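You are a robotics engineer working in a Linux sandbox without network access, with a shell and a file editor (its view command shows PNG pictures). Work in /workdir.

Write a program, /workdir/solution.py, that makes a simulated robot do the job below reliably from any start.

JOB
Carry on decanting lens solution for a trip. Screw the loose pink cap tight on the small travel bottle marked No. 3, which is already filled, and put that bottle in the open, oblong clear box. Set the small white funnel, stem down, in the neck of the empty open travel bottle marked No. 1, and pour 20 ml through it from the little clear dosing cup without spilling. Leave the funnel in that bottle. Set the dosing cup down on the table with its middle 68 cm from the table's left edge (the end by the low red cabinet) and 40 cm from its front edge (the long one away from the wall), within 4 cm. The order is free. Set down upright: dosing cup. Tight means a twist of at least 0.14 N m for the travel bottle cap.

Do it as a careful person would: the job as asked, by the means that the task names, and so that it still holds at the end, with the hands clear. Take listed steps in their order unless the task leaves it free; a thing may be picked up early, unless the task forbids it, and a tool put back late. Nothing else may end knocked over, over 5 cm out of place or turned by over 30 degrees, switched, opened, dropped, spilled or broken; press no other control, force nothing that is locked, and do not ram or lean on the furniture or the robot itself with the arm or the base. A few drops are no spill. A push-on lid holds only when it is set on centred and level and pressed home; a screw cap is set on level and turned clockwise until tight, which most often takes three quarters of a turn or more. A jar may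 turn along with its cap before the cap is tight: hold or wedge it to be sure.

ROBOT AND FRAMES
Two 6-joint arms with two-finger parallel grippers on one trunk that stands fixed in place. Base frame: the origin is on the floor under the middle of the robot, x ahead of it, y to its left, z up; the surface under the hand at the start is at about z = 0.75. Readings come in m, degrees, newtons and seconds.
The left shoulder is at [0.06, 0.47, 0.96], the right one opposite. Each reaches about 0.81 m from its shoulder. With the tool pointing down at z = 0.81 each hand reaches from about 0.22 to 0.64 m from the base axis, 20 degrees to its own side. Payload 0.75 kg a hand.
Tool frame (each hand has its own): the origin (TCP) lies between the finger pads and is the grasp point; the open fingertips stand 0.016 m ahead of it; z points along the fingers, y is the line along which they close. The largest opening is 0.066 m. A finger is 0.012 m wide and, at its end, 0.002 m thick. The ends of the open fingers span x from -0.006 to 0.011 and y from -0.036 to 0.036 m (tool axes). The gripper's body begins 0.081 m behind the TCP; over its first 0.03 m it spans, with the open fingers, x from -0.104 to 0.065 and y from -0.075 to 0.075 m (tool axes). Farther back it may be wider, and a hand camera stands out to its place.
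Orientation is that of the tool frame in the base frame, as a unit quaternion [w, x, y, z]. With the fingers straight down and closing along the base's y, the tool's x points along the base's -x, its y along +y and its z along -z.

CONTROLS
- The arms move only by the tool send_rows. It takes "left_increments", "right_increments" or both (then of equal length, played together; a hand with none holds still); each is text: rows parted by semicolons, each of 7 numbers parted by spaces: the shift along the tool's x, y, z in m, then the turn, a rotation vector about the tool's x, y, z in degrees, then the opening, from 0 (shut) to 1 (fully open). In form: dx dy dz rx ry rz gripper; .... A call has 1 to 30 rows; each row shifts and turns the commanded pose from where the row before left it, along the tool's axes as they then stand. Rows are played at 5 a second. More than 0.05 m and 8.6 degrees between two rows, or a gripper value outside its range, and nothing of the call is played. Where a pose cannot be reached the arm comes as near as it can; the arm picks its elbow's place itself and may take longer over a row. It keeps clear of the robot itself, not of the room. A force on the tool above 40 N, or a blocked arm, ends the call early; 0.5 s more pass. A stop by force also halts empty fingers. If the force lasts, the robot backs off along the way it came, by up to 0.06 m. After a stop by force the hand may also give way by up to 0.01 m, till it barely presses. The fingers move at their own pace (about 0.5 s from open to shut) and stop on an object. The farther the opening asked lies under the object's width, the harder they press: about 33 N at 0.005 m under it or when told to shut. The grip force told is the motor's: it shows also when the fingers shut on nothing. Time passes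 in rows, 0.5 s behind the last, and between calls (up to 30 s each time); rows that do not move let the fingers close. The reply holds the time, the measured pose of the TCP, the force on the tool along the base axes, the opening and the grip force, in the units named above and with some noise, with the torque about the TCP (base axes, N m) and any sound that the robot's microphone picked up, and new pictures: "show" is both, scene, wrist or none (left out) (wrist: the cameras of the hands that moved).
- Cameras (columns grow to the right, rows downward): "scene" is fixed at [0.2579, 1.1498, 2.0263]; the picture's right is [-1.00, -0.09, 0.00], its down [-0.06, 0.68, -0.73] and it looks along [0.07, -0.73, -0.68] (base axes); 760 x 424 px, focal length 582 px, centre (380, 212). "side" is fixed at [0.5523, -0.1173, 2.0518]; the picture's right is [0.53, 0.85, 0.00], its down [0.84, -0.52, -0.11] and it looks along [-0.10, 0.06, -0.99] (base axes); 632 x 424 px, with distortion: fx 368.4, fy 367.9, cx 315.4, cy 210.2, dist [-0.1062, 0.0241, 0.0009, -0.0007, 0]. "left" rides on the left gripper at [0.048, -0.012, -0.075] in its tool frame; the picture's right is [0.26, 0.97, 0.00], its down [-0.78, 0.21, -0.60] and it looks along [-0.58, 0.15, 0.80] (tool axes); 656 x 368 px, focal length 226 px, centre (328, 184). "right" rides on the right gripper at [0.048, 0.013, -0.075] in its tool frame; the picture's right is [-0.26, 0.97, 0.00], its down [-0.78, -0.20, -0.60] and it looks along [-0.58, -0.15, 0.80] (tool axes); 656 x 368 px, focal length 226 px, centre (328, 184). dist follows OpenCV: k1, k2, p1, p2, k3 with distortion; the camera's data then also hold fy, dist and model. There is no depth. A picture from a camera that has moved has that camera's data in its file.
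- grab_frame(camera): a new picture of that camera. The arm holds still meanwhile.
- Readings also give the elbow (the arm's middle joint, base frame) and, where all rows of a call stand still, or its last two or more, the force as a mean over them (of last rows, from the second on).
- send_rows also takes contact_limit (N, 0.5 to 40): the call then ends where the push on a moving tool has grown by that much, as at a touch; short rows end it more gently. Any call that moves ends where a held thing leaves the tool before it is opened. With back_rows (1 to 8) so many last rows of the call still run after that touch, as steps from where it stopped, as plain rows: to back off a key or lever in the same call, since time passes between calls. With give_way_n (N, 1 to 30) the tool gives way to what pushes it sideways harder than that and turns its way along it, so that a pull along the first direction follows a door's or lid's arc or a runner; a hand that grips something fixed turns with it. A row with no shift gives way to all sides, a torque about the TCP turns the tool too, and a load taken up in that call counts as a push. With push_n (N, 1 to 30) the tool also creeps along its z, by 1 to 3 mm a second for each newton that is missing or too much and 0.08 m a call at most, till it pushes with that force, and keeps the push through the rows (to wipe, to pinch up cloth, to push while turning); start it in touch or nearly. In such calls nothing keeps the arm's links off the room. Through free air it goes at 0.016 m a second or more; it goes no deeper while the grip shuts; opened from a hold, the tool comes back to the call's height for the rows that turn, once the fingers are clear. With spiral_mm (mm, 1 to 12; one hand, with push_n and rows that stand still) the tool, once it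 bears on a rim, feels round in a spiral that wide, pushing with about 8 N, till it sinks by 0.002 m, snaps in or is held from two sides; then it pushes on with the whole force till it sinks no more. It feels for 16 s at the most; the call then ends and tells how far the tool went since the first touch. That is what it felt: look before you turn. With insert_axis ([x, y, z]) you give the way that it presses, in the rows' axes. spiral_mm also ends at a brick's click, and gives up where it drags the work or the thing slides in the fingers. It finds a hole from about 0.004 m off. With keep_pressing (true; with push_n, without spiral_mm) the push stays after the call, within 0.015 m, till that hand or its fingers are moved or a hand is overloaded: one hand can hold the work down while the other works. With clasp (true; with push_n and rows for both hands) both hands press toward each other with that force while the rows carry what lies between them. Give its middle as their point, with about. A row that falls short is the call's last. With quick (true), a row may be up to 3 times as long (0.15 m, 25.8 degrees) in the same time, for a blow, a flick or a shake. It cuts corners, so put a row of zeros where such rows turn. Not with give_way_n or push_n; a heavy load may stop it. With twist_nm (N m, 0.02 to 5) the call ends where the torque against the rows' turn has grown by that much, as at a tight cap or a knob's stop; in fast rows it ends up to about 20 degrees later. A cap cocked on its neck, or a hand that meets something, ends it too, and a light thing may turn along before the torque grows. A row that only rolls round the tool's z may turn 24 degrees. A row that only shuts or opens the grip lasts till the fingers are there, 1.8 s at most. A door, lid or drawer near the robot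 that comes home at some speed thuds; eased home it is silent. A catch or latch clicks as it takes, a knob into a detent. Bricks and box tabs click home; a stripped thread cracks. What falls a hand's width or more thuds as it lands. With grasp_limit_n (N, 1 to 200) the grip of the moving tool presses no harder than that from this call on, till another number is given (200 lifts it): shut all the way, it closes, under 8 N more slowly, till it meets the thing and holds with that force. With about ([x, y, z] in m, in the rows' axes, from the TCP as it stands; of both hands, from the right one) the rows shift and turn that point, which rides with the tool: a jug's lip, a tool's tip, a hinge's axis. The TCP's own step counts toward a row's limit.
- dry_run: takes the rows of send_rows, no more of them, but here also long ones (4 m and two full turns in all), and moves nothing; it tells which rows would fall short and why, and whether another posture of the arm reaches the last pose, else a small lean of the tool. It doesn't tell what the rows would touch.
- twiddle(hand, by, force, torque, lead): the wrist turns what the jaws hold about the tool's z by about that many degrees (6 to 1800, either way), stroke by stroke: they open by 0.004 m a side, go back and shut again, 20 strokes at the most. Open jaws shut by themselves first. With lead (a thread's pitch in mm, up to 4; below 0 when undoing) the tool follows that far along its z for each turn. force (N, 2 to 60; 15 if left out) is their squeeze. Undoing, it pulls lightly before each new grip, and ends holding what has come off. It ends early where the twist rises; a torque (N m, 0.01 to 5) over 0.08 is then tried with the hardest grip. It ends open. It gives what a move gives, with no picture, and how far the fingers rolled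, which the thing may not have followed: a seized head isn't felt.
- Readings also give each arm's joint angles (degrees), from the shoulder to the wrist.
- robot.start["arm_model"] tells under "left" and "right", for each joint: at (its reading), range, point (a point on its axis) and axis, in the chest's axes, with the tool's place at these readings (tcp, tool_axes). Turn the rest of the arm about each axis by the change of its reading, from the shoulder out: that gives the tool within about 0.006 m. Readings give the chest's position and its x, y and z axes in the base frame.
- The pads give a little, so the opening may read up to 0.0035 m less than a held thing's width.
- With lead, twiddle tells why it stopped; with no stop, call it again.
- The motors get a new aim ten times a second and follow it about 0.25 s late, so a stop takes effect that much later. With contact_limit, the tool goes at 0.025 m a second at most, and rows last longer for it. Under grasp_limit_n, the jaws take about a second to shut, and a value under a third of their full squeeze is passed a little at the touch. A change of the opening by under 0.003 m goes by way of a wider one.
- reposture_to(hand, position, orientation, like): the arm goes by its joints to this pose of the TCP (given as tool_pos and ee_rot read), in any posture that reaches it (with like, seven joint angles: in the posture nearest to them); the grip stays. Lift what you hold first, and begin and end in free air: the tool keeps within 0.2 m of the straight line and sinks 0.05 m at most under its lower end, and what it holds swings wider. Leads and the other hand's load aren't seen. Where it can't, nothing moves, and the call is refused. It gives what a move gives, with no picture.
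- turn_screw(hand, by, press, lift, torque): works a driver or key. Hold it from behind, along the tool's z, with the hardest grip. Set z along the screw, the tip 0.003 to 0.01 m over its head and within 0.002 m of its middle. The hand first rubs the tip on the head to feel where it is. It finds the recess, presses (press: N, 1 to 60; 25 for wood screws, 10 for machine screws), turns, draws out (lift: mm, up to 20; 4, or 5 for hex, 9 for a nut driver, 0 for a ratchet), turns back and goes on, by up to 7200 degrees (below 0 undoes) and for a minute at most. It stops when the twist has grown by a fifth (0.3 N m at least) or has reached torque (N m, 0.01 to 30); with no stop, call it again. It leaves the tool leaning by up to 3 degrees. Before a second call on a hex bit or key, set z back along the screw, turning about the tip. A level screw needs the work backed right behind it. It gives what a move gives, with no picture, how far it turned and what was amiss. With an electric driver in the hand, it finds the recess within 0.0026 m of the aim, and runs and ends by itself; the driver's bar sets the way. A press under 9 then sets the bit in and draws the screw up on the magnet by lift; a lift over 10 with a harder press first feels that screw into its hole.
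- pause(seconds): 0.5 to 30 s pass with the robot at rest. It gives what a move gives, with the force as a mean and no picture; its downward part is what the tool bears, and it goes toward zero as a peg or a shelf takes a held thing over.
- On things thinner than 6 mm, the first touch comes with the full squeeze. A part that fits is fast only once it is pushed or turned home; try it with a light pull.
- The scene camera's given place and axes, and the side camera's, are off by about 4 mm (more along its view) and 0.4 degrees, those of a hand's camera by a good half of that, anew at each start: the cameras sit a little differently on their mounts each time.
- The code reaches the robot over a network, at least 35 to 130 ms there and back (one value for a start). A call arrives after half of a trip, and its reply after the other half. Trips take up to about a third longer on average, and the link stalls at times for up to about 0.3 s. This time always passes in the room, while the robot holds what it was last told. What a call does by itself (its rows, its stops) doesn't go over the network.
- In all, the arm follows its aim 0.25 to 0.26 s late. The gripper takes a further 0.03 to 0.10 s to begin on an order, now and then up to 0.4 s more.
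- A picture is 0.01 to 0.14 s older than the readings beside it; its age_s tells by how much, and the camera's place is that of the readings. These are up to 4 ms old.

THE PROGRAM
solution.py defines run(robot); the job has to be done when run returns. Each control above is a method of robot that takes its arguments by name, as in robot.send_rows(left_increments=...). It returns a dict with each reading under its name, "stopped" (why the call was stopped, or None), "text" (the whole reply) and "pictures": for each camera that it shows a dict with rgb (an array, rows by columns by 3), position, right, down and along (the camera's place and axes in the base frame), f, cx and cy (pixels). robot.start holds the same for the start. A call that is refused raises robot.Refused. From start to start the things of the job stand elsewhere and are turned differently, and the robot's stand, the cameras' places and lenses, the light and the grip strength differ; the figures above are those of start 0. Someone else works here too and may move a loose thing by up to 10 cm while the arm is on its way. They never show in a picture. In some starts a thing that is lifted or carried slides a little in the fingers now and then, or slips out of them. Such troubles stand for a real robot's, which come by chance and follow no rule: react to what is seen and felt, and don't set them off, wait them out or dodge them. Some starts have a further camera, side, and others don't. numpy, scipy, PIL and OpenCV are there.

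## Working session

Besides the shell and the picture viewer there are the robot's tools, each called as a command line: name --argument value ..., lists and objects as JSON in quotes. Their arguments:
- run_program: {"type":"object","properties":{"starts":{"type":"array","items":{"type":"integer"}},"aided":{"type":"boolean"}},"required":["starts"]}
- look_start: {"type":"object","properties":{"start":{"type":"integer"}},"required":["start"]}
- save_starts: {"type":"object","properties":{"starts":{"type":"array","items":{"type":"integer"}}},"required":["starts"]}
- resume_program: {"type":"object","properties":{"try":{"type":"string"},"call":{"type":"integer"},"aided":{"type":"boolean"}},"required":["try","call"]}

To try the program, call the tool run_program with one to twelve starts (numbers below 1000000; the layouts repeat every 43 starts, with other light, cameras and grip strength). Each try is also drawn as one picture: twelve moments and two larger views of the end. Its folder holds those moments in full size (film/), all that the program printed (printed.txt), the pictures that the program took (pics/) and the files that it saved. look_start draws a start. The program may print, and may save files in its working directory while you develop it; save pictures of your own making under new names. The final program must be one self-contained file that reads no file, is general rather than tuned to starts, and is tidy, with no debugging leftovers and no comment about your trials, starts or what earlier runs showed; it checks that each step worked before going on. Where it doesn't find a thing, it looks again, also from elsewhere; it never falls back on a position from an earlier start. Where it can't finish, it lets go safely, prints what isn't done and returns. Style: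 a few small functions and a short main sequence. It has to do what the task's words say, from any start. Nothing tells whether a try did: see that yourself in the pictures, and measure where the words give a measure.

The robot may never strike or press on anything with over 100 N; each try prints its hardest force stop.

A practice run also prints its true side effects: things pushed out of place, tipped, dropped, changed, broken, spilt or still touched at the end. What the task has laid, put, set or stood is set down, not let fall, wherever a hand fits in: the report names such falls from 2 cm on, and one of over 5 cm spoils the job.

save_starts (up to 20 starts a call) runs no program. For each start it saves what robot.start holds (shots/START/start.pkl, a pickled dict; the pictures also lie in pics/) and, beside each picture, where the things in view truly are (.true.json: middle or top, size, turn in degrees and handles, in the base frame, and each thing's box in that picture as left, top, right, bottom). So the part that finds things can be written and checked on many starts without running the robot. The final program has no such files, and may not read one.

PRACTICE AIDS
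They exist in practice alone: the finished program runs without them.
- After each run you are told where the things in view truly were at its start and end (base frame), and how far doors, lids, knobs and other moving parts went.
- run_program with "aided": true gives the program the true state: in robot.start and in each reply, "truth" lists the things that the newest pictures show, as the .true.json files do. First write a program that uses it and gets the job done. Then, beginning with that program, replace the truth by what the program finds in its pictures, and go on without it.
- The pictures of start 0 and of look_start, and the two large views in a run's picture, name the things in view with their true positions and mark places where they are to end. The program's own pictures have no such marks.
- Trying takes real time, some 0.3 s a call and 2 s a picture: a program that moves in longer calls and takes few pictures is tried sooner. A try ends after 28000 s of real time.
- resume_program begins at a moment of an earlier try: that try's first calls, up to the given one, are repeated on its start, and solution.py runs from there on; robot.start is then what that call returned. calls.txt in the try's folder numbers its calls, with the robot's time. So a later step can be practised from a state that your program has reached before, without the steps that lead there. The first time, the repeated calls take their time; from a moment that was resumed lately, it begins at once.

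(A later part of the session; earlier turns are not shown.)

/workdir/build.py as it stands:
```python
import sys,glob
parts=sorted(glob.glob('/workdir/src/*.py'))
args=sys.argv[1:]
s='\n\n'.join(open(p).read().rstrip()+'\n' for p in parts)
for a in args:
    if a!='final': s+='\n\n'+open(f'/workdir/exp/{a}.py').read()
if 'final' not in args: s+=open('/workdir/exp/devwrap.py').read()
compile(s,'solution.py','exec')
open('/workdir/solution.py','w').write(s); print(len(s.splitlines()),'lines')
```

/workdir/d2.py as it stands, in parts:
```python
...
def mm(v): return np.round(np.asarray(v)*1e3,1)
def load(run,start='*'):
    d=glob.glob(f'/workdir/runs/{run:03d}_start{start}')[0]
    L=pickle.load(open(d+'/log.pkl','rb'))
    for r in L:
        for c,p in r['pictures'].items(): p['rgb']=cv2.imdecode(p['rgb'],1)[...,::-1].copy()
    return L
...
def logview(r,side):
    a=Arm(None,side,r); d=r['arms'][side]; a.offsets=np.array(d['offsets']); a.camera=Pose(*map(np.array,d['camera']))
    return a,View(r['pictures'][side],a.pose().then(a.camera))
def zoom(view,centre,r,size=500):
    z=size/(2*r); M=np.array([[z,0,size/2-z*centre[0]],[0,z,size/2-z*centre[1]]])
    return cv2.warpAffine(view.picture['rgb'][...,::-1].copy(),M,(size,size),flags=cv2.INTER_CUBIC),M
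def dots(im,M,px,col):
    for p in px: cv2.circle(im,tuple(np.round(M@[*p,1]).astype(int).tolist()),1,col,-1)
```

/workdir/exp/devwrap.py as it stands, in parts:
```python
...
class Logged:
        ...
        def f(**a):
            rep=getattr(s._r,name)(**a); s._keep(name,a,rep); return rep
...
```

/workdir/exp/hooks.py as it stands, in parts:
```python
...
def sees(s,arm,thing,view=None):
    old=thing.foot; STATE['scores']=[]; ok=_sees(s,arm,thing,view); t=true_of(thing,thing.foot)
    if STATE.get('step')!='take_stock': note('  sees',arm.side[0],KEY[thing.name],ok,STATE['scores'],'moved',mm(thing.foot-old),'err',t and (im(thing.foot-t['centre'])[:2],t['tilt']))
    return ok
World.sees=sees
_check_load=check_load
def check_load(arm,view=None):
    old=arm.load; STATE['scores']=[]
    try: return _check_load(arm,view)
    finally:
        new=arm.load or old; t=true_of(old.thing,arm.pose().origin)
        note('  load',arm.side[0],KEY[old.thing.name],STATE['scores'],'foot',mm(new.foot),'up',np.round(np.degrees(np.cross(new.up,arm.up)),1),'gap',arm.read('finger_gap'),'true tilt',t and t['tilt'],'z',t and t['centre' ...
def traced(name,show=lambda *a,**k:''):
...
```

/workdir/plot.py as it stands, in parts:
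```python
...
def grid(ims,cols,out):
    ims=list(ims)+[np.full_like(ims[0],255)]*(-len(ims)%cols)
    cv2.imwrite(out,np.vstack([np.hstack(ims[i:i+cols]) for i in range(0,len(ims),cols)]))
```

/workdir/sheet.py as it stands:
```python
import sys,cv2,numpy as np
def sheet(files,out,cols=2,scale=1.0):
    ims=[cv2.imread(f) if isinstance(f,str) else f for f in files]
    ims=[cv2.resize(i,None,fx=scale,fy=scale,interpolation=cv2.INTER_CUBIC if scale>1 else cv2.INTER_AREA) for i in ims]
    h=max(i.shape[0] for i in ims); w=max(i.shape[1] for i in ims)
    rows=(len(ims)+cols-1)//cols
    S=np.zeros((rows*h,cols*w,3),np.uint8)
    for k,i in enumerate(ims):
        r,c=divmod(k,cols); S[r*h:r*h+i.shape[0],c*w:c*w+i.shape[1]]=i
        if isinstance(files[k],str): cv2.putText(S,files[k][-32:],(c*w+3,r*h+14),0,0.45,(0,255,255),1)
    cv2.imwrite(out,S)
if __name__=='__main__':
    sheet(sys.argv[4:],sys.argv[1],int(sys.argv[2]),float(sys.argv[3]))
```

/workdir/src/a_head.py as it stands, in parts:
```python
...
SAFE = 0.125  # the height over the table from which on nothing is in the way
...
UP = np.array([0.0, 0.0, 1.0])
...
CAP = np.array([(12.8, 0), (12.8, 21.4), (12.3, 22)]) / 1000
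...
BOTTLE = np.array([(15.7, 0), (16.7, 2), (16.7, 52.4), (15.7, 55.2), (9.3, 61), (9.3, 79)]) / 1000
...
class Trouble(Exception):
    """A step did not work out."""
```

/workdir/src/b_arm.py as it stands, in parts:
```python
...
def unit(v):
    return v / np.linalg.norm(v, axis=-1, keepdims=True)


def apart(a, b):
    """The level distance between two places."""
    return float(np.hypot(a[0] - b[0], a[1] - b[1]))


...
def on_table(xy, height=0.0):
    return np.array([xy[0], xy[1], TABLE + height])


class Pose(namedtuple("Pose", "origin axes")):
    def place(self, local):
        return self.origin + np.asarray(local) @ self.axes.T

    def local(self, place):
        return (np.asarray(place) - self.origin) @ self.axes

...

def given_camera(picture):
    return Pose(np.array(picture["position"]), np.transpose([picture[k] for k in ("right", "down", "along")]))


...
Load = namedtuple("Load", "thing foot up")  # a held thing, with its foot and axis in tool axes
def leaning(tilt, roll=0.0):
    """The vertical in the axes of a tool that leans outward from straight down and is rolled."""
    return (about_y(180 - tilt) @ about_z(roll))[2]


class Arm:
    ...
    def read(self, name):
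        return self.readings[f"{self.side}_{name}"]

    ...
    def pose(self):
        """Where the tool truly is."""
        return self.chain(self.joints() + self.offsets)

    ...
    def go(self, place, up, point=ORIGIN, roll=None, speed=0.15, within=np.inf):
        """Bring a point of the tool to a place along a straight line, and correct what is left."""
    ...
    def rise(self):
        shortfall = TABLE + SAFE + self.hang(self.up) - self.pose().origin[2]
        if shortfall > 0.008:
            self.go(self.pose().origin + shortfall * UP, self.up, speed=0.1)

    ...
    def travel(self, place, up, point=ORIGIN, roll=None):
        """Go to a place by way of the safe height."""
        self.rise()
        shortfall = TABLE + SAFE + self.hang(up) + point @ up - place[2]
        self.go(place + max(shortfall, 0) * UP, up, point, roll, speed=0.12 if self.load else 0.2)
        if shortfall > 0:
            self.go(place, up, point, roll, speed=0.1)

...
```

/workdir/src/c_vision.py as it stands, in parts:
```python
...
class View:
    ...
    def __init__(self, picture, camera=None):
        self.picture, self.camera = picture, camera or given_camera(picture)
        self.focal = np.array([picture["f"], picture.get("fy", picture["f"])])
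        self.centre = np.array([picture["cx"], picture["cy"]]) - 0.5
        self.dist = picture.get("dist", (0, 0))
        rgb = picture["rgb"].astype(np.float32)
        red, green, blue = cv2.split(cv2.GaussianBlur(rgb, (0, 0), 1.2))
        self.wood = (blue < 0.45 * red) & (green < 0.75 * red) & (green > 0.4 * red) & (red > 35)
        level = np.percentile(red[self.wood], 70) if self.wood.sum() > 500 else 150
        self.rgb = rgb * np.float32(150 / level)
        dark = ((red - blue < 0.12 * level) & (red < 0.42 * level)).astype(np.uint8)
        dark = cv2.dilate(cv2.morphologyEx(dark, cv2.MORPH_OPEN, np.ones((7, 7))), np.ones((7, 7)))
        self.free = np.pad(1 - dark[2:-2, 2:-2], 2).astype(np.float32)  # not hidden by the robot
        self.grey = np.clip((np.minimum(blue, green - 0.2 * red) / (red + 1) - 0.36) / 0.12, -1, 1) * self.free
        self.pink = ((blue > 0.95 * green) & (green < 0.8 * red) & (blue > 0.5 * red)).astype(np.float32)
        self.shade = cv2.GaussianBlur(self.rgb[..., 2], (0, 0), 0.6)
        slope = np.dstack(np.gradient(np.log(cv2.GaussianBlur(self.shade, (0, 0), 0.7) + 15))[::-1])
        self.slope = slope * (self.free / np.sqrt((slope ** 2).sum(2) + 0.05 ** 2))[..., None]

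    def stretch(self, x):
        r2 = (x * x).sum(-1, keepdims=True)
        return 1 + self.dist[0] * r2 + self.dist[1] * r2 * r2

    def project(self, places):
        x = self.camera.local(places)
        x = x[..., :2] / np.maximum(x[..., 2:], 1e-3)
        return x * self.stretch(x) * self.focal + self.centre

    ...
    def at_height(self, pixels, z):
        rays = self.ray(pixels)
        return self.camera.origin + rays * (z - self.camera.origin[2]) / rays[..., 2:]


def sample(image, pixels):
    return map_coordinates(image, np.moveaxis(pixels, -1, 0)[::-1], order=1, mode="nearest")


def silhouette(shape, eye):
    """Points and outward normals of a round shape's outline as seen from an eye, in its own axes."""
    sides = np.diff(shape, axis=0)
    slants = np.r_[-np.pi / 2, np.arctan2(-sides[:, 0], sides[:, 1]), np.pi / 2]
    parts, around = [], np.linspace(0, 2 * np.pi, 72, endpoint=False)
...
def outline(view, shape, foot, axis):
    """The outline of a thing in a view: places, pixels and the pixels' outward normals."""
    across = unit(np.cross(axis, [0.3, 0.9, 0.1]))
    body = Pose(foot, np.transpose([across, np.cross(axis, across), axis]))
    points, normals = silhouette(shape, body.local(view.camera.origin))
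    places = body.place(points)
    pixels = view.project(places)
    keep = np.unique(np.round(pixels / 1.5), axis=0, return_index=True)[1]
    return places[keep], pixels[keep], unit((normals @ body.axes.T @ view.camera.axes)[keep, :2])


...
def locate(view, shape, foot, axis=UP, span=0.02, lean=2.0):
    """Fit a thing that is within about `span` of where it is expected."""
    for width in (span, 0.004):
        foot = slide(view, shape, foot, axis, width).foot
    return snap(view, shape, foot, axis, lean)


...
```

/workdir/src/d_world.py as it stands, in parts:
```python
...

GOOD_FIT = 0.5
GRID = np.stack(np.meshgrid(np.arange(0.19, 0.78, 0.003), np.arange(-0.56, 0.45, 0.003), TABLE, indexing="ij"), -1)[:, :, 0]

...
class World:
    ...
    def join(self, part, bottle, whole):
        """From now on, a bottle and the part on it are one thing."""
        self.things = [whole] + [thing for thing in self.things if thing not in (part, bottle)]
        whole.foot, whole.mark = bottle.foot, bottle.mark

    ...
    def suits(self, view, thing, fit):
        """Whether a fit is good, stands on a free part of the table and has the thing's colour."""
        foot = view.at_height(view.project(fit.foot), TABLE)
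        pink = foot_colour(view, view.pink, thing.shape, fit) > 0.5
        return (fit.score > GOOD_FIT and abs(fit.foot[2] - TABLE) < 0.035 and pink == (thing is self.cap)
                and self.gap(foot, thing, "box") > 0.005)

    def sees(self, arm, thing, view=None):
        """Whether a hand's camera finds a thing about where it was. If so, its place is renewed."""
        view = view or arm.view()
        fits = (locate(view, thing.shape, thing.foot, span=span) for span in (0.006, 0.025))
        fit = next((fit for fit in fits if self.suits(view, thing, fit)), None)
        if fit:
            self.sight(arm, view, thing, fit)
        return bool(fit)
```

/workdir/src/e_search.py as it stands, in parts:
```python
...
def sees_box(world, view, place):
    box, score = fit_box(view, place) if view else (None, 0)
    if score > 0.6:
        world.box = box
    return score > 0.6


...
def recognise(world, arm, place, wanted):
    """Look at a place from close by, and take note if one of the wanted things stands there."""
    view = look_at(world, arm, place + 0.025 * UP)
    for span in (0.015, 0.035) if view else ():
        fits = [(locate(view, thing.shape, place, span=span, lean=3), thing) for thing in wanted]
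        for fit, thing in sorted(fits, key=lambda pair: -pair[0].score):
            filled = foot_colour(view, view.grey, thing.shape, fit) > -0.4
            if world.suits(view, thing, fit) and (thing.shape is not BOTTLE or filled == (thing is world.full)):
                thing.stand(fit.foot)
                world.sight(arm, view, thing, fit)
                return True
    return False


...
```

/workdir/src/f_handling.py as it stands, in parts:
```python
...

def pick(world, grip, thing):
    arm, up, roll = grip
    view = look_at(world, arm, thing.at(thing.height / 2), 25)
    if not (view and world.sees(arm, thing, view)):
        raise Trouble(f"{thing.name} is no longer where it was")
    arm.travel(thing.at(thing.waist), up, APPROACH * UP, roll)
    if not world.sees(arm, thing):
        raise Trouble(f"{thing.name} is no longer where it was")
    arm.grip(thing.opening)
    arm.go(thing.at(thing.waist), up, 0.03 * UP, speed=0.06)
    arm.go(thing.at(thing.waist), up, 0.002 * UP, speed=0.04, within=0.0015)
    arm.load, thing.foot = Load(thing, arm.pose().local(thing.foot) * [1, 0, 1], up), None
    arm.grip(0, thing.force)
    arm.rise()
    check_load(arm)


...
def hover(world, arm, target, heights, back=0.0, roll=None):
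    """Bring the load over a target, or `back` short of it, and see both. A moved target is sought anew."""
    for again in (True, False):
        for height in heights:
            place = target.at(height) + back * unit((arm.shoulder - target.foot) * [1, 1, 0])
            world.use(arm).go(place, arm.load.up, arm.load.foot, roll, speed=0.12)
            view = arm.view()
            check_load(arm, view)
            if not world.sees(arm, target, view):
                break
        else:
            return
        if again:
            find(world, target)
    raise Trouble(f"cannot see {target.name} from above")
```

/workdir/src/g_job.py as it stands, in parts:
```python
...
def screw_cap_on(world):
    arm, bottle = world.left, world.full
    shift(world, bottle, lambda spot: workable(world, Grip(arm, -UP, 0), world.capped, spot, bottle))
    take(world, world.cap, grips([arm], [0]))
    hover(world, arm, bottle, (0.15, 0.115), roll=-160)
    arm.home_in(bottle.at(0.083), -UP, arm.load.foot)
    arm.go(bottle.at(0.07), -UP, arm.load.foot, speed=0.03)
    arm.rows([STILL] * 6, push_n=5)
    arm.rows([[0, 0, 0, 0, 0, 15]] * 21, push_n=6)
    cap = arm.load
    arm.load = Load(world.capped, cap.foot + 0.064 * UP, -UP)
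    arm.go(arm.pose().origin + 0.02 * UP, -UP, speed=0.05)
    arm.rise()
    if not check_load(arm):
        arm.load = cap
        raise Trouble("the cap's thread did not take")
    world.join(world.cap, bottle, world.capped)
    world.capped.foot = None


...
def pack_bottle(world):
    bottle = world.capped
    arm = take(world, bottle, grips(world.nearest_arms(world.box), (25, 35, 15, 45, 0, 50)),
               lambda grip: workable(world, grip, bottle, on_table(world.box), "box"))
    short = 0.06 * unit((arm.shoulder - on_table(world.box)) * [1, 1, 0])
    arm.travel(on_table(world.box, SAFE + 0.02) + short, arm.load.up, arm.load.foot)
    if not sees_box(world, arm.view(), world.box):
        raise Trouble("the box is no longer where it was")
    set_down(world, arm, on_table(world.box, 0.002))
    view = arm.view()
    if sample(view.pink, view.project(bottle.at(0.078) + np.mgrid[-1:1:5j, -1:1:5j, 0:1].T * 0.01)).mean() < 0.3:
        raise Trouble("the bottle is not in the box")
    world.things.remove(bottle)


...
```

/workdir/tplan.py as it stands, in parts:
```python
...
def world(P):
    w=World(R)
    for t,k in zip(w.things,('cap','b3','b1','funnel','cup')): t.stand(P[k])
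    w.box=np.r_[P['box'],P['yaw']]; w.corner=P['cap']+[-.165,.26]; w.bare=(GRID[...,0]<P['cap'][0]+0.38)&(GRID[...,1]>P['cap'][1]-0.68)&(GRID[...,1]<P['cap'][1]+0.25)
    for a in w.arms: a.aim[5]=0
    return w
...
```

```bash
cd /workdir; python3 - <<'E'
p='src/c_vision.py'; s=open(p).read()
s=s.replace('''        dark = ((red - blue < 0.12 * level) & (red < 0.42 * level)).astype(np.uint8)
''','''        pink = (blue > 0.95 * green) & (green < 0.8 * red) & (blue > 0.5 * red) & (red - green > 0.05 * level)
        self.pink = pink.astype(np.float32)
        dark = ((red - blue < 0.12 * level) & (red < 0.42 * level) & ~pink).astype(np.uint8)
''')
s=s.replace('''        self.pink = ((blue > 0.95 * green) & (green < 0.8 * red) & (blue > 0.5 * red)).astype(np.float32)
''','')
s=s.replace('''        return self.camera.origin + rays * (z - self.camera.origin[2]) / rays[..., 2:]
''','''        return self.camera.origin + rays * (z - self.camera.origin[2]) / rays[..., 2:]

    def hide(self, shape, foot, axis):
        """Leave out what lies behind a round thing."""
        turns = np.linspace(0, 2 * np.pi, 24)
        rings = [standing(foot, axis).place(np.c_[np.cos(turns), np.sin(turns), np.ones(24)] * [r + 0.001, r + 0.001, z])
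                 for r, z in shape]
        for pair in zip(rings, rings[1:]):
            cv2.fillConvexPoly(self.free, cv2.convexHull(self.project(np.vstack(pair)).astype(np.int32)), 0)
        self.slope, self.grey = self.slope * self.free[..., None], self.grey * self.free
''')
s=s.replace('''    across = unit(np.cross(axis, [0.3, 0.9, 0.1]))
    body = Pose(foot, np.transpose([across, np.cross(axis, across), axis]))
''','''    body = standing(foot, axis)
''')
open(p,'w').write(s)
p='src/a_head.py'; s=open(p).read()
s=s.replace('''def given_camera(''','''def standing(foot, axis):
    """The pose of a round thing."""
    across = unit(np.cross(axis, [0.3, 0.9, 0.1]))
    return Pose(foot, np.transpose([across, np.cross(axis, across), axis]))


def given_camera(''')
open(p,'w').write(s)

p='src/d_world.py'; s=open(p).read()
s=s.replace("GOOD_FIT = 0.5\n","SURE_FIT, FAIR_FIT = 0.5, 0.33  # scores that tell a thing from others, and that tell it is still there\n")
s=s.replace('''"""Whether a fit is good, stands on a free part of the table and has the thing's colour."""''','''"""Whether a fit is fair, stands on a free part of the table and has the thing's colour."""''')
s=s.replace("fit.score > GOOD_FIT and","fit.score > FAIR_FIT and")
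s=s.replace("fit = next((fit for fit in fits if self.suits(view, thing, fit)), None)","fit = max((fit for fit in fits if self.suits(view, thing, fit)), key=lambda fit: fit.score, default=None)")
open(p,'w').write(s)

p='src/e_search.py'; s=open(p).read()
s=s.replace("if world.suits(view, thing, fit) and (thing.shape is not BOTTLE or filled == (thing is world.full)):","if (fit.score > SURE_FIT and world.suits(view, thing, fit)\n                    and (thing.shape is not BOTTLE or filled == (thing is world.full))):")
s=s.replace("    if score > 0.6:\n        world.box = box\n    return score > 0.6","    if score > 0.55:\n        world.box = box\n    return score > 0.55")
open(p,'w').write(s)

p='src/f_handling.py'; s=open(p).read()
a=s.index('def check_load'); b=s.index('def pick(')
s=s[:a]+'''def check_load(arm):
    """Make sure that the hand still has its load and see how it sits. Returns the view past it."""
    thing, foot, up = arm.load
    view, tool = arm.view(), arm.pose()
    if arm.read("finger_gap") < 0.5 * thing.width - 0.004:
        arm.load = None
        raise Trouble(f"{thing.name} is not in the hand")
    fit = locate(view, thing.shape, tool.place(foot), tool.axes @ up, span=0.008, lean=6)
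    if fit.score > FAIR_FIT:
        arm.load = Load(thing, tool.local(fit.foot), fit.axis @ tool.axes)
    view.hide(thing.shape, tool.place(arm.load.foot), tool.axes @ arm.load.up)
    return view


'''+s[b:]
s=s.replace('''            view = arm.view()
            check_load(arm, view)
            if not world.sees(arm, target, view):''','''            if not world.sees(arm, target, check_load(arm)):''')
open(p,'w').write(s)

p='src/g_job.py'; s=open(p).read()
s=s.replace('''    cap = arm.load
    arm.load = Load(world.capped, cap.foot + 0.064 * UP, -UP)
    arm.go(arm.pose().origin + 0.02 * UP, -UP, speed=0.05)
    arm.rise()
    if not check_load(arm):
        arm.load = cap
        raise Trouble("the cap's thread did not take")
    world.join(world.cap, bottle, world.capped)
    world.capped.foot = None
''','''    for lift in (0.02, SAFE - 0.02):
        arm.go(arm.pose().origin + lift * UP, -UP, speed=0.05 + lift / 2)
    foot = arm.load.foot + 0.063 * UP
    if locate(arm.view(), BOTTLE, bottle.foot, span=0.006).score > FAIR_FIT:
        raise Trouble("the cap's thread did not take")
    bottle.foot, arm.load = None, Load(world.capped, foot, -UP)
    world.join(world.cap, bottle, world.capped)
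''')
s=s.replace('''    short = 0.06 * unit((arm.shoulder - on_table(world.box)) * [1, 1, 0])
    arm.travel(on_table(world.box, SAFE + 0.02) + short, arm.load.up, arm.load.foot)
    if not sees_box(world, arm.view(), world.box):
''','''    arm.travel(on_table(world.box), leaning(25), np.array([-0.04, 0.1, 0.28]))
    if not sees_box(world, check_load(arm), world.box):
''')
open(p,'w').write(s)
p='exp/hooks.py'; s=open(p).read()
s=s.replace("def check_load(arm,view=None):","def check_load(arm):").replace("_check_load(arm,view)","_check_load(arm)")
s=s.replace("'z',t and t['centre'][2])","'z',t and t['centre'][2],capturn(arm))")
s=s.replace("_check_load=check_load","""def capturn(arm):
    L=[[t for t in STATE.get('list',[]) if t['name']==n and 'centre' in t and apart(t['centre'],arm.pose().origin)<0.03] for n in ('travel bottle cap','travel bottle')]
    return 'rel %.0f'%((L[0][0]['yaw']-L[1][0]['yaw'])%360) if all(L) else ''
_check_load=check_load""")
open(p,'w').write(s)
E
cat > t20.py <<'E'
from d2 import *
from plot import grid
ims=[]
for s,ks in ((0,(78,82,84,108)),(1,(107,109)),(2,None),(3,None)):
    L=load(19,s); ks=ks or [len(L)-3,len(L)-1]
    for k in ks:
        a,v=logview(L[k],'left'); t=a.pose(); f=locate(v,CAP,t.place([0,0,.0195]),t.axes@-UP,span=.008,lean=6); 
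        im,M=zoom(v,v.project(f.foot),70,300); fr=cv2.warpAffine(v.free,M,(300,300)); im=np.clip(im*1.5,0,255).astype(np.uint8); im[...,1][fr<.5]+=40; dots(im,M,outline(v,CAP,f.foot,f.axis)[1][::2],(0,255,0)); ims.append(im)
        v.hide(CAP,f.foot,f.axis); b=[x for x in L[k]['truth'] if x['name']=='travel bottle' and apart(x['centre'],t.origin)<.02]
        g=b and locate(v,BOTTLE,on_table(b[0]['centre']),span=.012)
        print(s,k,'%.2f'%f.score,mm(t.local(f.foot)),np.round(np.degrees(f.axis@t.axes)[:2],1),g and ('%.2f'%g.score,mm(g.foot-t.origin)))
grid(ims,5,'v/a.png')
E
python3 t20.py
```

```text
Traceback (most recent call last):
  File "/workdir/t20.py", line 7, in <module>
    a,v=logview(L[k],'left'); t=a.pose(); f=locate(v,CAP,t.place([0,0,.0195]),t.axes@-UP,span=.008,lean=6);
                                            ~~~~~~^^^^^^^^^^^^^^^^^^^^^^^^^^^^^^^^^^^^^^^^^^^^^^^^^^^^^^^^
  File "<string>", line 448, in locate
  File "<string>", line 400, in slide
  File "<string>", line 386, in outline
NameError: name 'standing' is not defined. Did you mean: 'leaning'?
```

View /workdir/v/a.png

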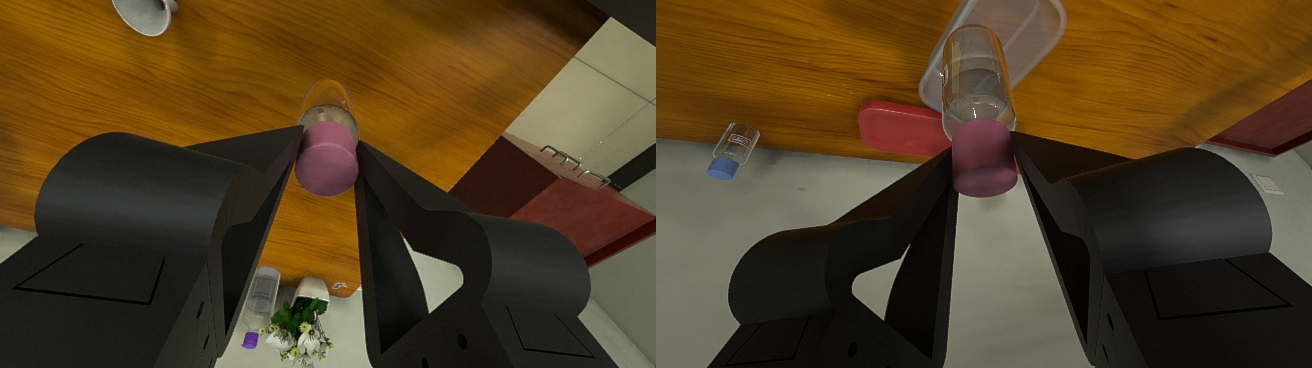

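```bash
cd /workdir; grep -n "def given_camera" src/*.py; python3 - <<'E'
p='/workdir/src/b_arm.py'; s=open(p).read()
s=s.replace('''def given_camera(''','''def standing(foot, axis):
    """The pose of a round thing."""
    across = unit(np.cross(axis, [0.3, 0.9, 0.1]))
    return Pose(foot, np.transpose([across, np.cross(axis, across), axis]))


def given_camera(''')
open(p,'w').write(s)
E
python3 t20.py
```

```text
src/b_arm.py:45:def given_camera(picture):
0 78 0.64 [-0.8 -0.  19.2] [ 0.3 -0.6] []
0 82 0.28 [-3.3  1.4 24.6] [-1.1 -0.8] ('0.52', array([  -3.4,    4. , -175.2]))
0 84 0.24 [-4.2  2.  23.2] [ 0.  -1.8] ('0.46', array([  -1.8,    1.2, -133.5]))
0 108 0.20 [-2.   0.3 39.7] [0.3 0.7] ('0.55', array([  -1. ,    2.2, -137.7]))
1 107 0.45 [-0.6 -0.4 19.4] [-0.9  3.1] ('0.73', array([  -2.1,   -0.1, -173.8]))
1 109 0.40 [-0.3 -0.4 18.7] [ 0.7 -0.3] ('0.68', array([  -0.8,   -0. , -133.9]))
2 97 0.28 [-0.4  0.8 21.7] [-0.2  0.8] ('0.55', array([  -2.5,    1.3, -177.7]))
2 99 0.24 [-0.8  1.1 21.6] [ 0.2 -0.3] ('0.54', array([  -0.8,   -0.3, -136.7]))
3 119 0.33 [-0.7 -0.2 20.6] [-0.2 -0.7] ('0.57', array([  -2.4,    1.9, -173.8]))
3 121 0.28 [-3.2  1.6 25.4] [-1.2 -1.2] ('0.51', array([  -0.6,    0.4, -135.1]))
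```

View /workdir/v/a.png

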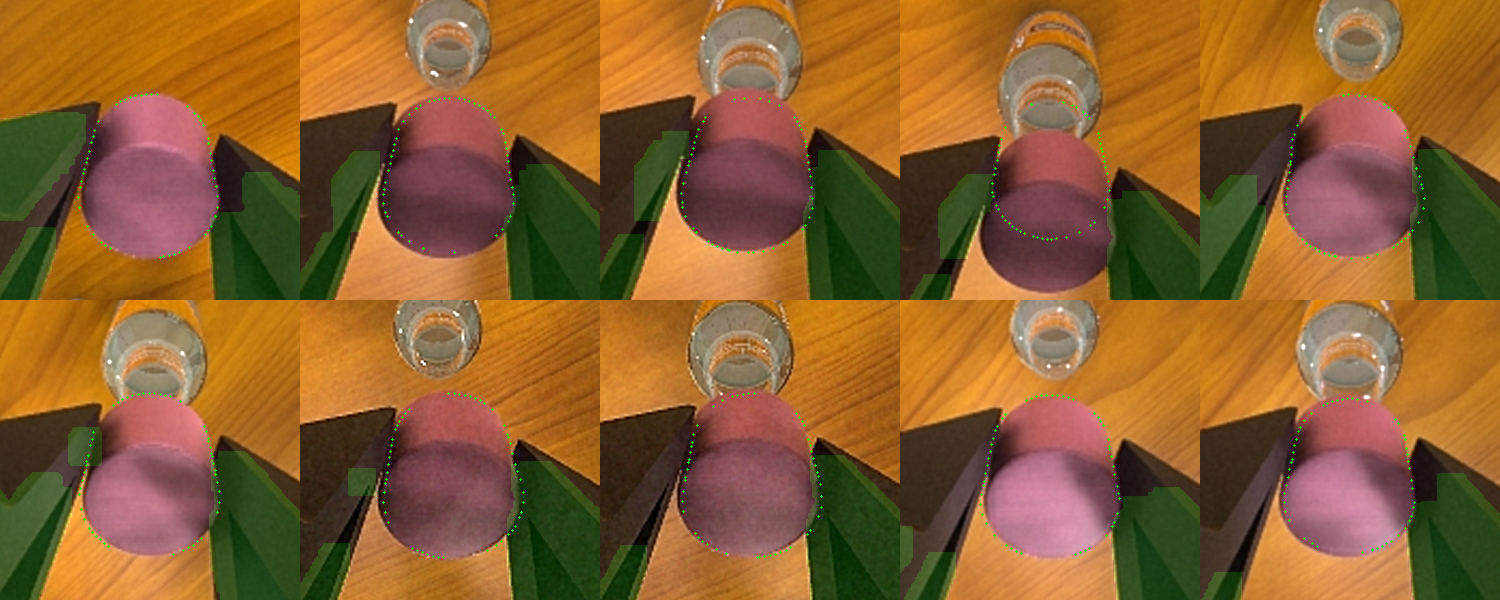

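```bash
cd /workdir; python3 - <<'E'
p='src/c_vision.py'; s=open(p).read()
a=s.index('        self.shade = cv2.GaussianBlur(self.rgb'); b=s.index('    def stretch')
s=s[:a]+'''        self.shade_with(self.rgb[..., 2])

    def shade_with(self, shade):
        """Choose the map in which things are brighter than the wood."""
        self.shade = cv2.GaussianBlur(shade, (0, 0), 0.6)
        slope = np.dstack(np.gradient(np.log(cv2.GaussianBlur(self.shade, (0, 0), 0.7) + 15))[::-1])
        self.slope = slope * (self.free / np.sqrt((slope ** 2).sum(2) + 0.05 ** 2))[..., None]
        return self

'''+s[b:]
s=s.replace('''    for width in (span, 0.004):
''','''    if shape is CAP:
        view = copy(view).shade_with(np.maximum(view.rgb[..., 2] - view.rgb[..., 1] + 90, 0))
    for width in (span, 0.004):
''')
open(p,'w').write(s)
E
python3 t20.py; cat > t21.py <<'E'
from d2 import *
for run,ss in ((18,(0,3,23,31)),(19,(0,1,2,3))):
  for s in ss:
    L=load(run,s); T=on_table([t for t in L[0]['truth'] if t['name']=='travel bottle cap'][0]['centre']); out=[]
    for k,r in enumerate(L[1:76],1):
        if 'left' in r['pictures'] and r['left_finger_gap']>0.06:
            a,v=logview(r,'left'); loc=a.pose().local(T)
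            if np.hypot(*loc[:2])<0.03 and loc[2]<0.2:
                f=locate(v,CAP,T,span=.015); g=locate(v,CAP.copy(),T,span=.015)
                out.append('%.2f/%.2f %s'%(f.score,g.score,np.round(mm(a.pose().axes.T@(f.foot-g.foot)),0).astype(int)))
    print(run,s,' '.join(out))
E
python3 t21.py
```

```text
0 78 0.46 [-1.  -0.1 19.8] [-0.9  1.1] []
0 82 0.34 [-1.6  0.2 20.7] [-0.3  0.8] ('0.52', array([  -3.4,    4. , -174.9]))
0 84 0.31 [-1.7  0.2 20.9] [-0.5  0.7] ('0.47', array([  -1.9,    1.3, -134.3]))
0 108 0.35 [-2.3  0.2 21. ] [-0.2  0.4] ('0.54', array([  -0.8,    2.1, -136.2]))
1 107 0.48 [-1.1  0.1 20.8] [-1.1  0.4] ('0.73', array([  -2.1,   -0.1, -173.8]))
1 109 0.42 [-1.3  0.1 21. ] [-1.   0.5] ('0.68', array([  -0.9,   -0. , -134.1]))
2 97 0.37 [ 0.1 -0.  20.8] [-0.1  0.4] ('0.55', array([  -2.5,    1.3, -177.9]))
2 99 0.29 [-0.1  0.1 21. ] [-0.3  0.2] ('0.55', array([  -0.8,   -0.3, -136.5]))
3 119 0.34 [-1.5  0.2 22. ] [-0.7  0.8] ('0.57', array([  -2.4,    1.9, -173.8]))
3 121 0.31 [-1.6  0.2 22.2] [-0.6  0.8] ('0.51', array([  -0.6,    0.5, -135.8]))
18 0 0.48/0.83 [ 0  0 -4] 0.56/0.84 [ 0  0 -4] 0.50/0.84 [ 1  0 -4]
18 3 0.53/0.83 [ 0  0 -2] 0.56/0.88 [ 1  0 -5] 0.44/0.82 [ 1  0 -5]
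18 23 0.50/0.80 [ 1  0 -4] 0.59/0.92 [ 0  0 -3] 0.54/0.88 [ 0  0 -2]
18 31 0.47/0.84 [ 0  0 -2] 0.52/0.92 [ 1  0 -5] 0.42/0.86 [ 1  0 -3]
19 0 0.50/0.84 [ 0  0 -3] 0.56/0.82 [ 0  0 -4] 0.51/0.83 [ 1  0 -4] 0.61/0.88 [ 1  0 -3] 0.60/0.92 [ 1  0 -3]
19 1 0.50/0.85 [ 0  0 -3] 0.56/0.90 [ 1  0 -5] 0.46/0.84 [ 1  0 -5]
19 2 0.55/0.88 [ 0  0 -2] 0.55/0.86 [ 0  0 -3] 0.50/0.93 [ 0  0 -2] 0.61/0.91 [ 0  0 -2] 0.58/0.94 [ 0  0 -2]
19 3 0.53/0.82 [ 0  0 -2] 0.56/0.89 [ 1  0 -5] 0.45/0.80 [ 1  0 -4]
```

```bash
cd /workdir; python3 - <<'E'
p='src/c_vision.py'; s=open(p).read()
s=s.replace('''    if shape is CAP:
        view = copy(view).shade_with(np.maximum(view.rgb[..., 2] - view.rgb[..., 1] + 90, 0))
''','')
s=s.replace('''    def stretch''','''    def pinkness(self):
        """This view for the pink cap, which has little blue in it when the hand shades it."""
        return copy(self).shade_with(np.maximum(2 * (self.rgb[..., 2] - self.rgb[..., 1]) + 150, 0))

    def stretch''')
open(p,'w').write(s)
p='src/f_handling.py'; s=open(p).read()
s=s.replace('''    fit = locate(view, thing.shape, tool.place(foot), tool.axes @ up, span=0.008, lean=6)
    if fit.score > FAIR_FIT:
        arm.load = Load(thing, tool.local(fit.foot), fit.axis @ tool.axes)
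''','''    fit = locate(view.pinkness() if thing.shape is CAP else view, thing.shape, tool.place(foot), tool.axes @ up, 0.008, 6)
    slid, turned = tool.local(fit.foot) - foot, fit.axis @ tool.axes - up
    if fit.score > FAIR_FIT:
        trust = 1 if np.linalg.norm(slid) > 0.004 else min((fit.score - FAIR_FIT) / 0.3, 1)
        arm.load = Load(thing, foot + trust * slid, unit(up + trust * turned))
''')
open(p,'w').write(s)
E
sed -i 's/f=locate(v,CAP/f=locate(v.pinkness(),CAP/' t20.py; python3 t20.py | cut -c1-60; python3 build.py common hooks
```

```text
0 78 0.56 [-1.  -0.1 19.9] [-1.1  1.2] []
0 82 0.46 [-1.6  0.1 20.7] [-0.5  0.9] ('0.52', array([  -3.
0 84 0.42 [-1.7  0.2 20.9] [-0.6  0.7] ('0.47', array([  -1.
0 108 0.47 [-2.3  0.2 21. ] [-0.3  0.4] ('0.54', array([  -0
1 107 0.61 [-1.2  0.2 21. ] [-1.4  0.4] ('0.73', array([  -2
1 109 0.55 [-1.3  0.2 21. ] [-1.1  0.5] ('0.68', array([  -0
2 97 0.49 [ 0.1 -0.  20.8] [-0.1  0.4] ('0.55', array([  -2.
2 99 0.40 [-0.   0.1 21.1] [-0.4  0.2] ('0.55', array([  -0.
3 119 0.45 [-1.5  0.2 22. ] [-0.8  0.8] ('0.57', array([  -2
3 121 0.41 [-1.6  0.2 22.2] [-0.7  0.9] ('0.51', array([  -0
1200 lines
```

run_program --starts '[0,1,2,3]' --aided true

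```text
start 0: the program ran to its end; ended at 418 s after 165 calls; force stops 0; side effects: funnel is still touched; picture: runs/020_start0/film.png
truly, at the start (base frame, m): travel bottle middle [0.542, 0.259, 0.79], turned 51.0 degrees; travel box middle [0.586, -0.027, 0.78], turned 80.0 degrees; small funnel middle [0.454, 0.057, 0.778], turned 42.0 degrees; travel bottle middle [0.365, -0.044, 0.79], turned 59.0 degrees; dosing cup middle [0.443, -0.332, 0.771], turned -110.0 degrees; table top [0.615, -0.02, 0.75], turned -90.0 degrees; travel bottle cap middle [0.33, 0.19, 0.761], turned -90.0 degrees
truly, at the end (base frame, m): travel bottle middle [0.59, -0.025, 0.794], turned -162.0 degrees; travel box middle [0.586, -0.027, 0.78], turned 80.0 degrees; small funnel middle [0.366, -0.045, 0.858], turned 43.0 degrees; travel bottle middle [0.365, -0.044, 0.79], turned 59.0 degrees; dosing cup middle [0.443, -0.332, 0.771], turned -110.0 degrees; table top [0.615, -0.02, 0.75], turned -90.0 degrees; travel bottle cap middle [0.59, -0.025, 0.827], turned -120.0 degrees
truly, parts that move: lens solution bottle flip lid turns from 0 (shut) to 150 (open) degrees: -0 at the start, -0 to -0 on the way, -0 at the end; kitchen scale tare button slides from 0 (shut) to 2 (open) mm: -0 at the start, -0 to -0 on the way, -0 at the end
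[165 t418] TROUBLE in seat_funnel the right arm was held up: stopped in row 6 (right hand): the held thing left the tool; the commanded pose is now the measured one

start 1: the program ran to its end; ended at 659 s after 271 calls; force stops 0; side effects: none; picture: runs/020_start1/film.png
truly, at the start (base frame, m): travel bottle middle [0.445, 0.052, 0.79], turned -134.0 degrees; travel box middle [0.615, -0.142, 0.78], turned 159.0 degrees; small funnel middle [0.344, -0.072, 0.778], turned -177.0 degrees; travel bottle middle [0.337, -0.148, 0.79], turned -179.0 degrees; dosing cup middle [0.409, -0.328, 0.771], turned 160.0 degrees; table top [0.565, -0.07, 0.75], turned -90.0 degrees; travel bottle cap middle [0.28, 0.14, 0.761], turned -90.0 degrees
truly, at the end (base frame, m): travel bottle middle [0.609, -0.145, 0.794], turned 23.0 degrees; travel box middle [0.615, -0.142, 0.78], turned 159.0 degrees; small funnel middle [0.336, -0.149, 0.833], turned 179.0 degrees; travel bottle middle [0.336, -0.149, 0.79], turned 179.0 degrees; dosing cup middle [0.513, -0.278, 0.771], turned 161.0 degrees; table top [0.565, -0.07, 0.75], turned -90.0 degrees; travel bottle cap middle [0.609, -0.145, 0.827], turned -125.0 degrees; microfibre cloth middle [0.493, -0.642, 0.753], its own corners [[0.404, -0.56, 0.753], [0.41, -0.726, 0.753], [0.577, -0.722, 0.753], [0.571, -0.556, 0.753]], 100% lying open; lens case cap middle [0.693, -0.575, 0.783], turned -90.0 degrees; lid middle [0.78, -0.2, 0.768], turned -90.0 degrees; lens case middle [0.693, -0.575, 0.768], turned -90.0 degrees; travel bottle cap middle [0.846, -0.458, 0.823], turned -128.0 degrees; travel bottle middle [0.846, -0.458, 0.79], turned -128.0 degrees
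truly, parts that move: lens solution bottle flip lid turns from 0 (shut) to 150 (open) degrees: -0 at the start, -0 to -0 on the way, -0 at the end

start 2: the program ran to its end; ended at 333 s after 112 calls; force stops 0; side effects: spare bottle was dropped, not set down; picture: runs/020_start2/film.png
truly, at the start (base frame, m): travel bottle middle [0.449, 0.245, 0.79], turned -10.0 degrees; travel box middle [0.594, 0.001, 0.78], turned -56.0 degrees; small funnel middle [0.381, 0.113, 0.778], turned -109.0 degrees; travel bottle middle [0.404, -0.084, 0.79], turned -156.0 degrees; dosing cup middle [0.467, -0.336, 0.771], turned 48.0 degrees; table top [0.615, -0.02, 0.75], turned -90.0 degrees; travel bottle cap middle [0.33, 0.19, 0.761], turned -90.0 degrees
truly, at the end (base frame, m): travel bottle middle [0.273, 0.02, 0.767], turned 158.0 degrees; travel box middle [0.594, 0.001, 0.78], turned -56.0 degrees; small funnel middle [0.381, 0.113, 0.778], turned -109.0 degrees; travel bottle middle [0.404, -0.084, 0.79], turned -156.0 degrees; dosing cup middle [0.467, -0.336, 0.771], turned 48.0 degrees; table top [0.615, -0.02, 0.75], turned -90.0 degrees; travel bottle cap middle [0.261, -0.011, 0.767], turned 158.0 degrees; microfibre cloth middle [0.543, -0.592, 0.753], its own corners [[0.454, -0.51, 0.753], [0.46, -0.676, 0.753], [0.627, -0.672, 0.753], [0.621, -0.506, 0.753]], 100% lying open; lens case cap middle [0.684, -0.525, 0.783], turned -90.0 degrees
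truly, parts that move: kitchen scale tare button slides from 0 (shut) to 2 (open) mm: -0 at the start, -0 to -0 on the way, -0 at the end; lens solution bottle flip lid turns from 0 (shut) to 150 (open) degrees: -0 at the start, -0 to -0 on the way, -0 at the end
[112 t333] TROUBLE in set_down the capped bottle is not in the hand

start 3: the program ran to its end; ended at 445 s after 178 calls; force stops 0; side effects: none; picture: runs/020_start3/film.png
truly, at the start (base frame, m): travel bottle middle [0.452, 0.051, 0.79], turned -172.0 degrees; travel box middle [0.649, -0.05, 0.78], turned 101.0 degrees; small funnel middle [0.248, 0.026, 0.778], turned -94.0 degrees; travel bottle middle [0.36, 0.011, 0.79], turned -171.0 degrees; dosing cup middle [0.388, -0.406, 0.771], turned -37.0 degrees; table top [0.565, -0.07, 0.75], turned -90.0 degrees; travel bottle cap middle [0.28, 0.14, 0.761], turned -90.0 degrees
truly, at the end (base frame, m): travel bottle middle [0.645, -0.051, 0.794], turned 4.0 degrees; travel box middle [0.649, -0.05, 0.78], turned 102.0 degrees; small funnel middle [0.248, 0.026, 0.778], turned -94.0 degrees; travel bottle middle [0.36, 0.011, 0.79], turned -171.0 degrees; dosing cup middle [0.388, -0.406, 0.771], turned -37.0 degrees; table top [0.565, -0.07, 0.75], turned -90.0 degrees; microfibre cloth middle [0.493, -0.642, 0.753], its own corners [[0.404, -0.56, 0.753], [0.41, -0.726, 0.753], [0.577, -0.722, 0.753], [0.571, -0.556, 0.753]], 100% lying open; travel bottle cap middle [0.645, -0.051, 0.827], turned -104.0 degrees; lens case cap middle [0.665, -0.611, 0.783], turned -90.0 degrees
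truly, parts that move: lens solution bottle flip lid turns from 0 (shut) to 150 (open) degrees: -0 at the start, -0 to -0 on the way, -0 at the end; kitchen scale tare button slides from 0 (shut) to 2 (open) mm: -0 at the start, -0 to -0 on the way, -0 at the end
[178 t445] TROUBLE in pick the left arm was held up: out of reach
```

```bash
cd /workdir; ls; wc -l src/*.py exp/*.py; ls runs | tail -20
```

```text
build.py
cal.py
cal2.py
crops.py
d2.py
dev.py
exp
lay.py
layouts.pkl
maps.pkl
obs2.pkl
pics
plot.py
prof.py
runs
sheet.py
shots
sight18.pkl
solution.py
src
src_v0
start0
state.py
summ.py
t1.py
t10.py
t11.py
t12.py
t13.py
t14.py
t15.py
t16.py
t17.py
t18.py
t19.py
t2.py
t20.py
t21.py
t3.py
t4.py
t5.py
t6.py
t7.py
t8.py
t9.py
tips.py
tplan.py
v
wood.py
   35 src/a_head.py
  263 src/b_arm.py
  247 src/c_vision.py
  129 src/d_world.py
  136 src/e_search.py
  137 src/f_handling.py
  126 src/g_job.py
   39 exp/arm1.py
    4 exp/common.py
   65 exp/devwrap.py
   26 exp/e1.py
   13 exp/e10.py
    6 exp/e11.py
   18 exp/e2.py
   40 exp/e3.py
   12 exp/e4.py
   27 exp/e5.py
    8 exp/e6.py
   38 exp/e7.py
   15 exp/e8.py
   22 exp/e9.py
   76 exp/fit0.py
   54 exp/fit1.py
   44 exp/hooks.py
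   17 exp/kin.py
   46 exp/lib0.py
   18 exp/score.py
    1 exp/state.py
 1662 total
017_start16
017_start23
017_start28
017_start3
017_start31
017_start4
017_start5
017_start7
018_start0
018_start23
018_start3
018_start31
019_start0
019_start1
019_start2
019_start3
020_start0
020_start1
020_start2
020_start3
```

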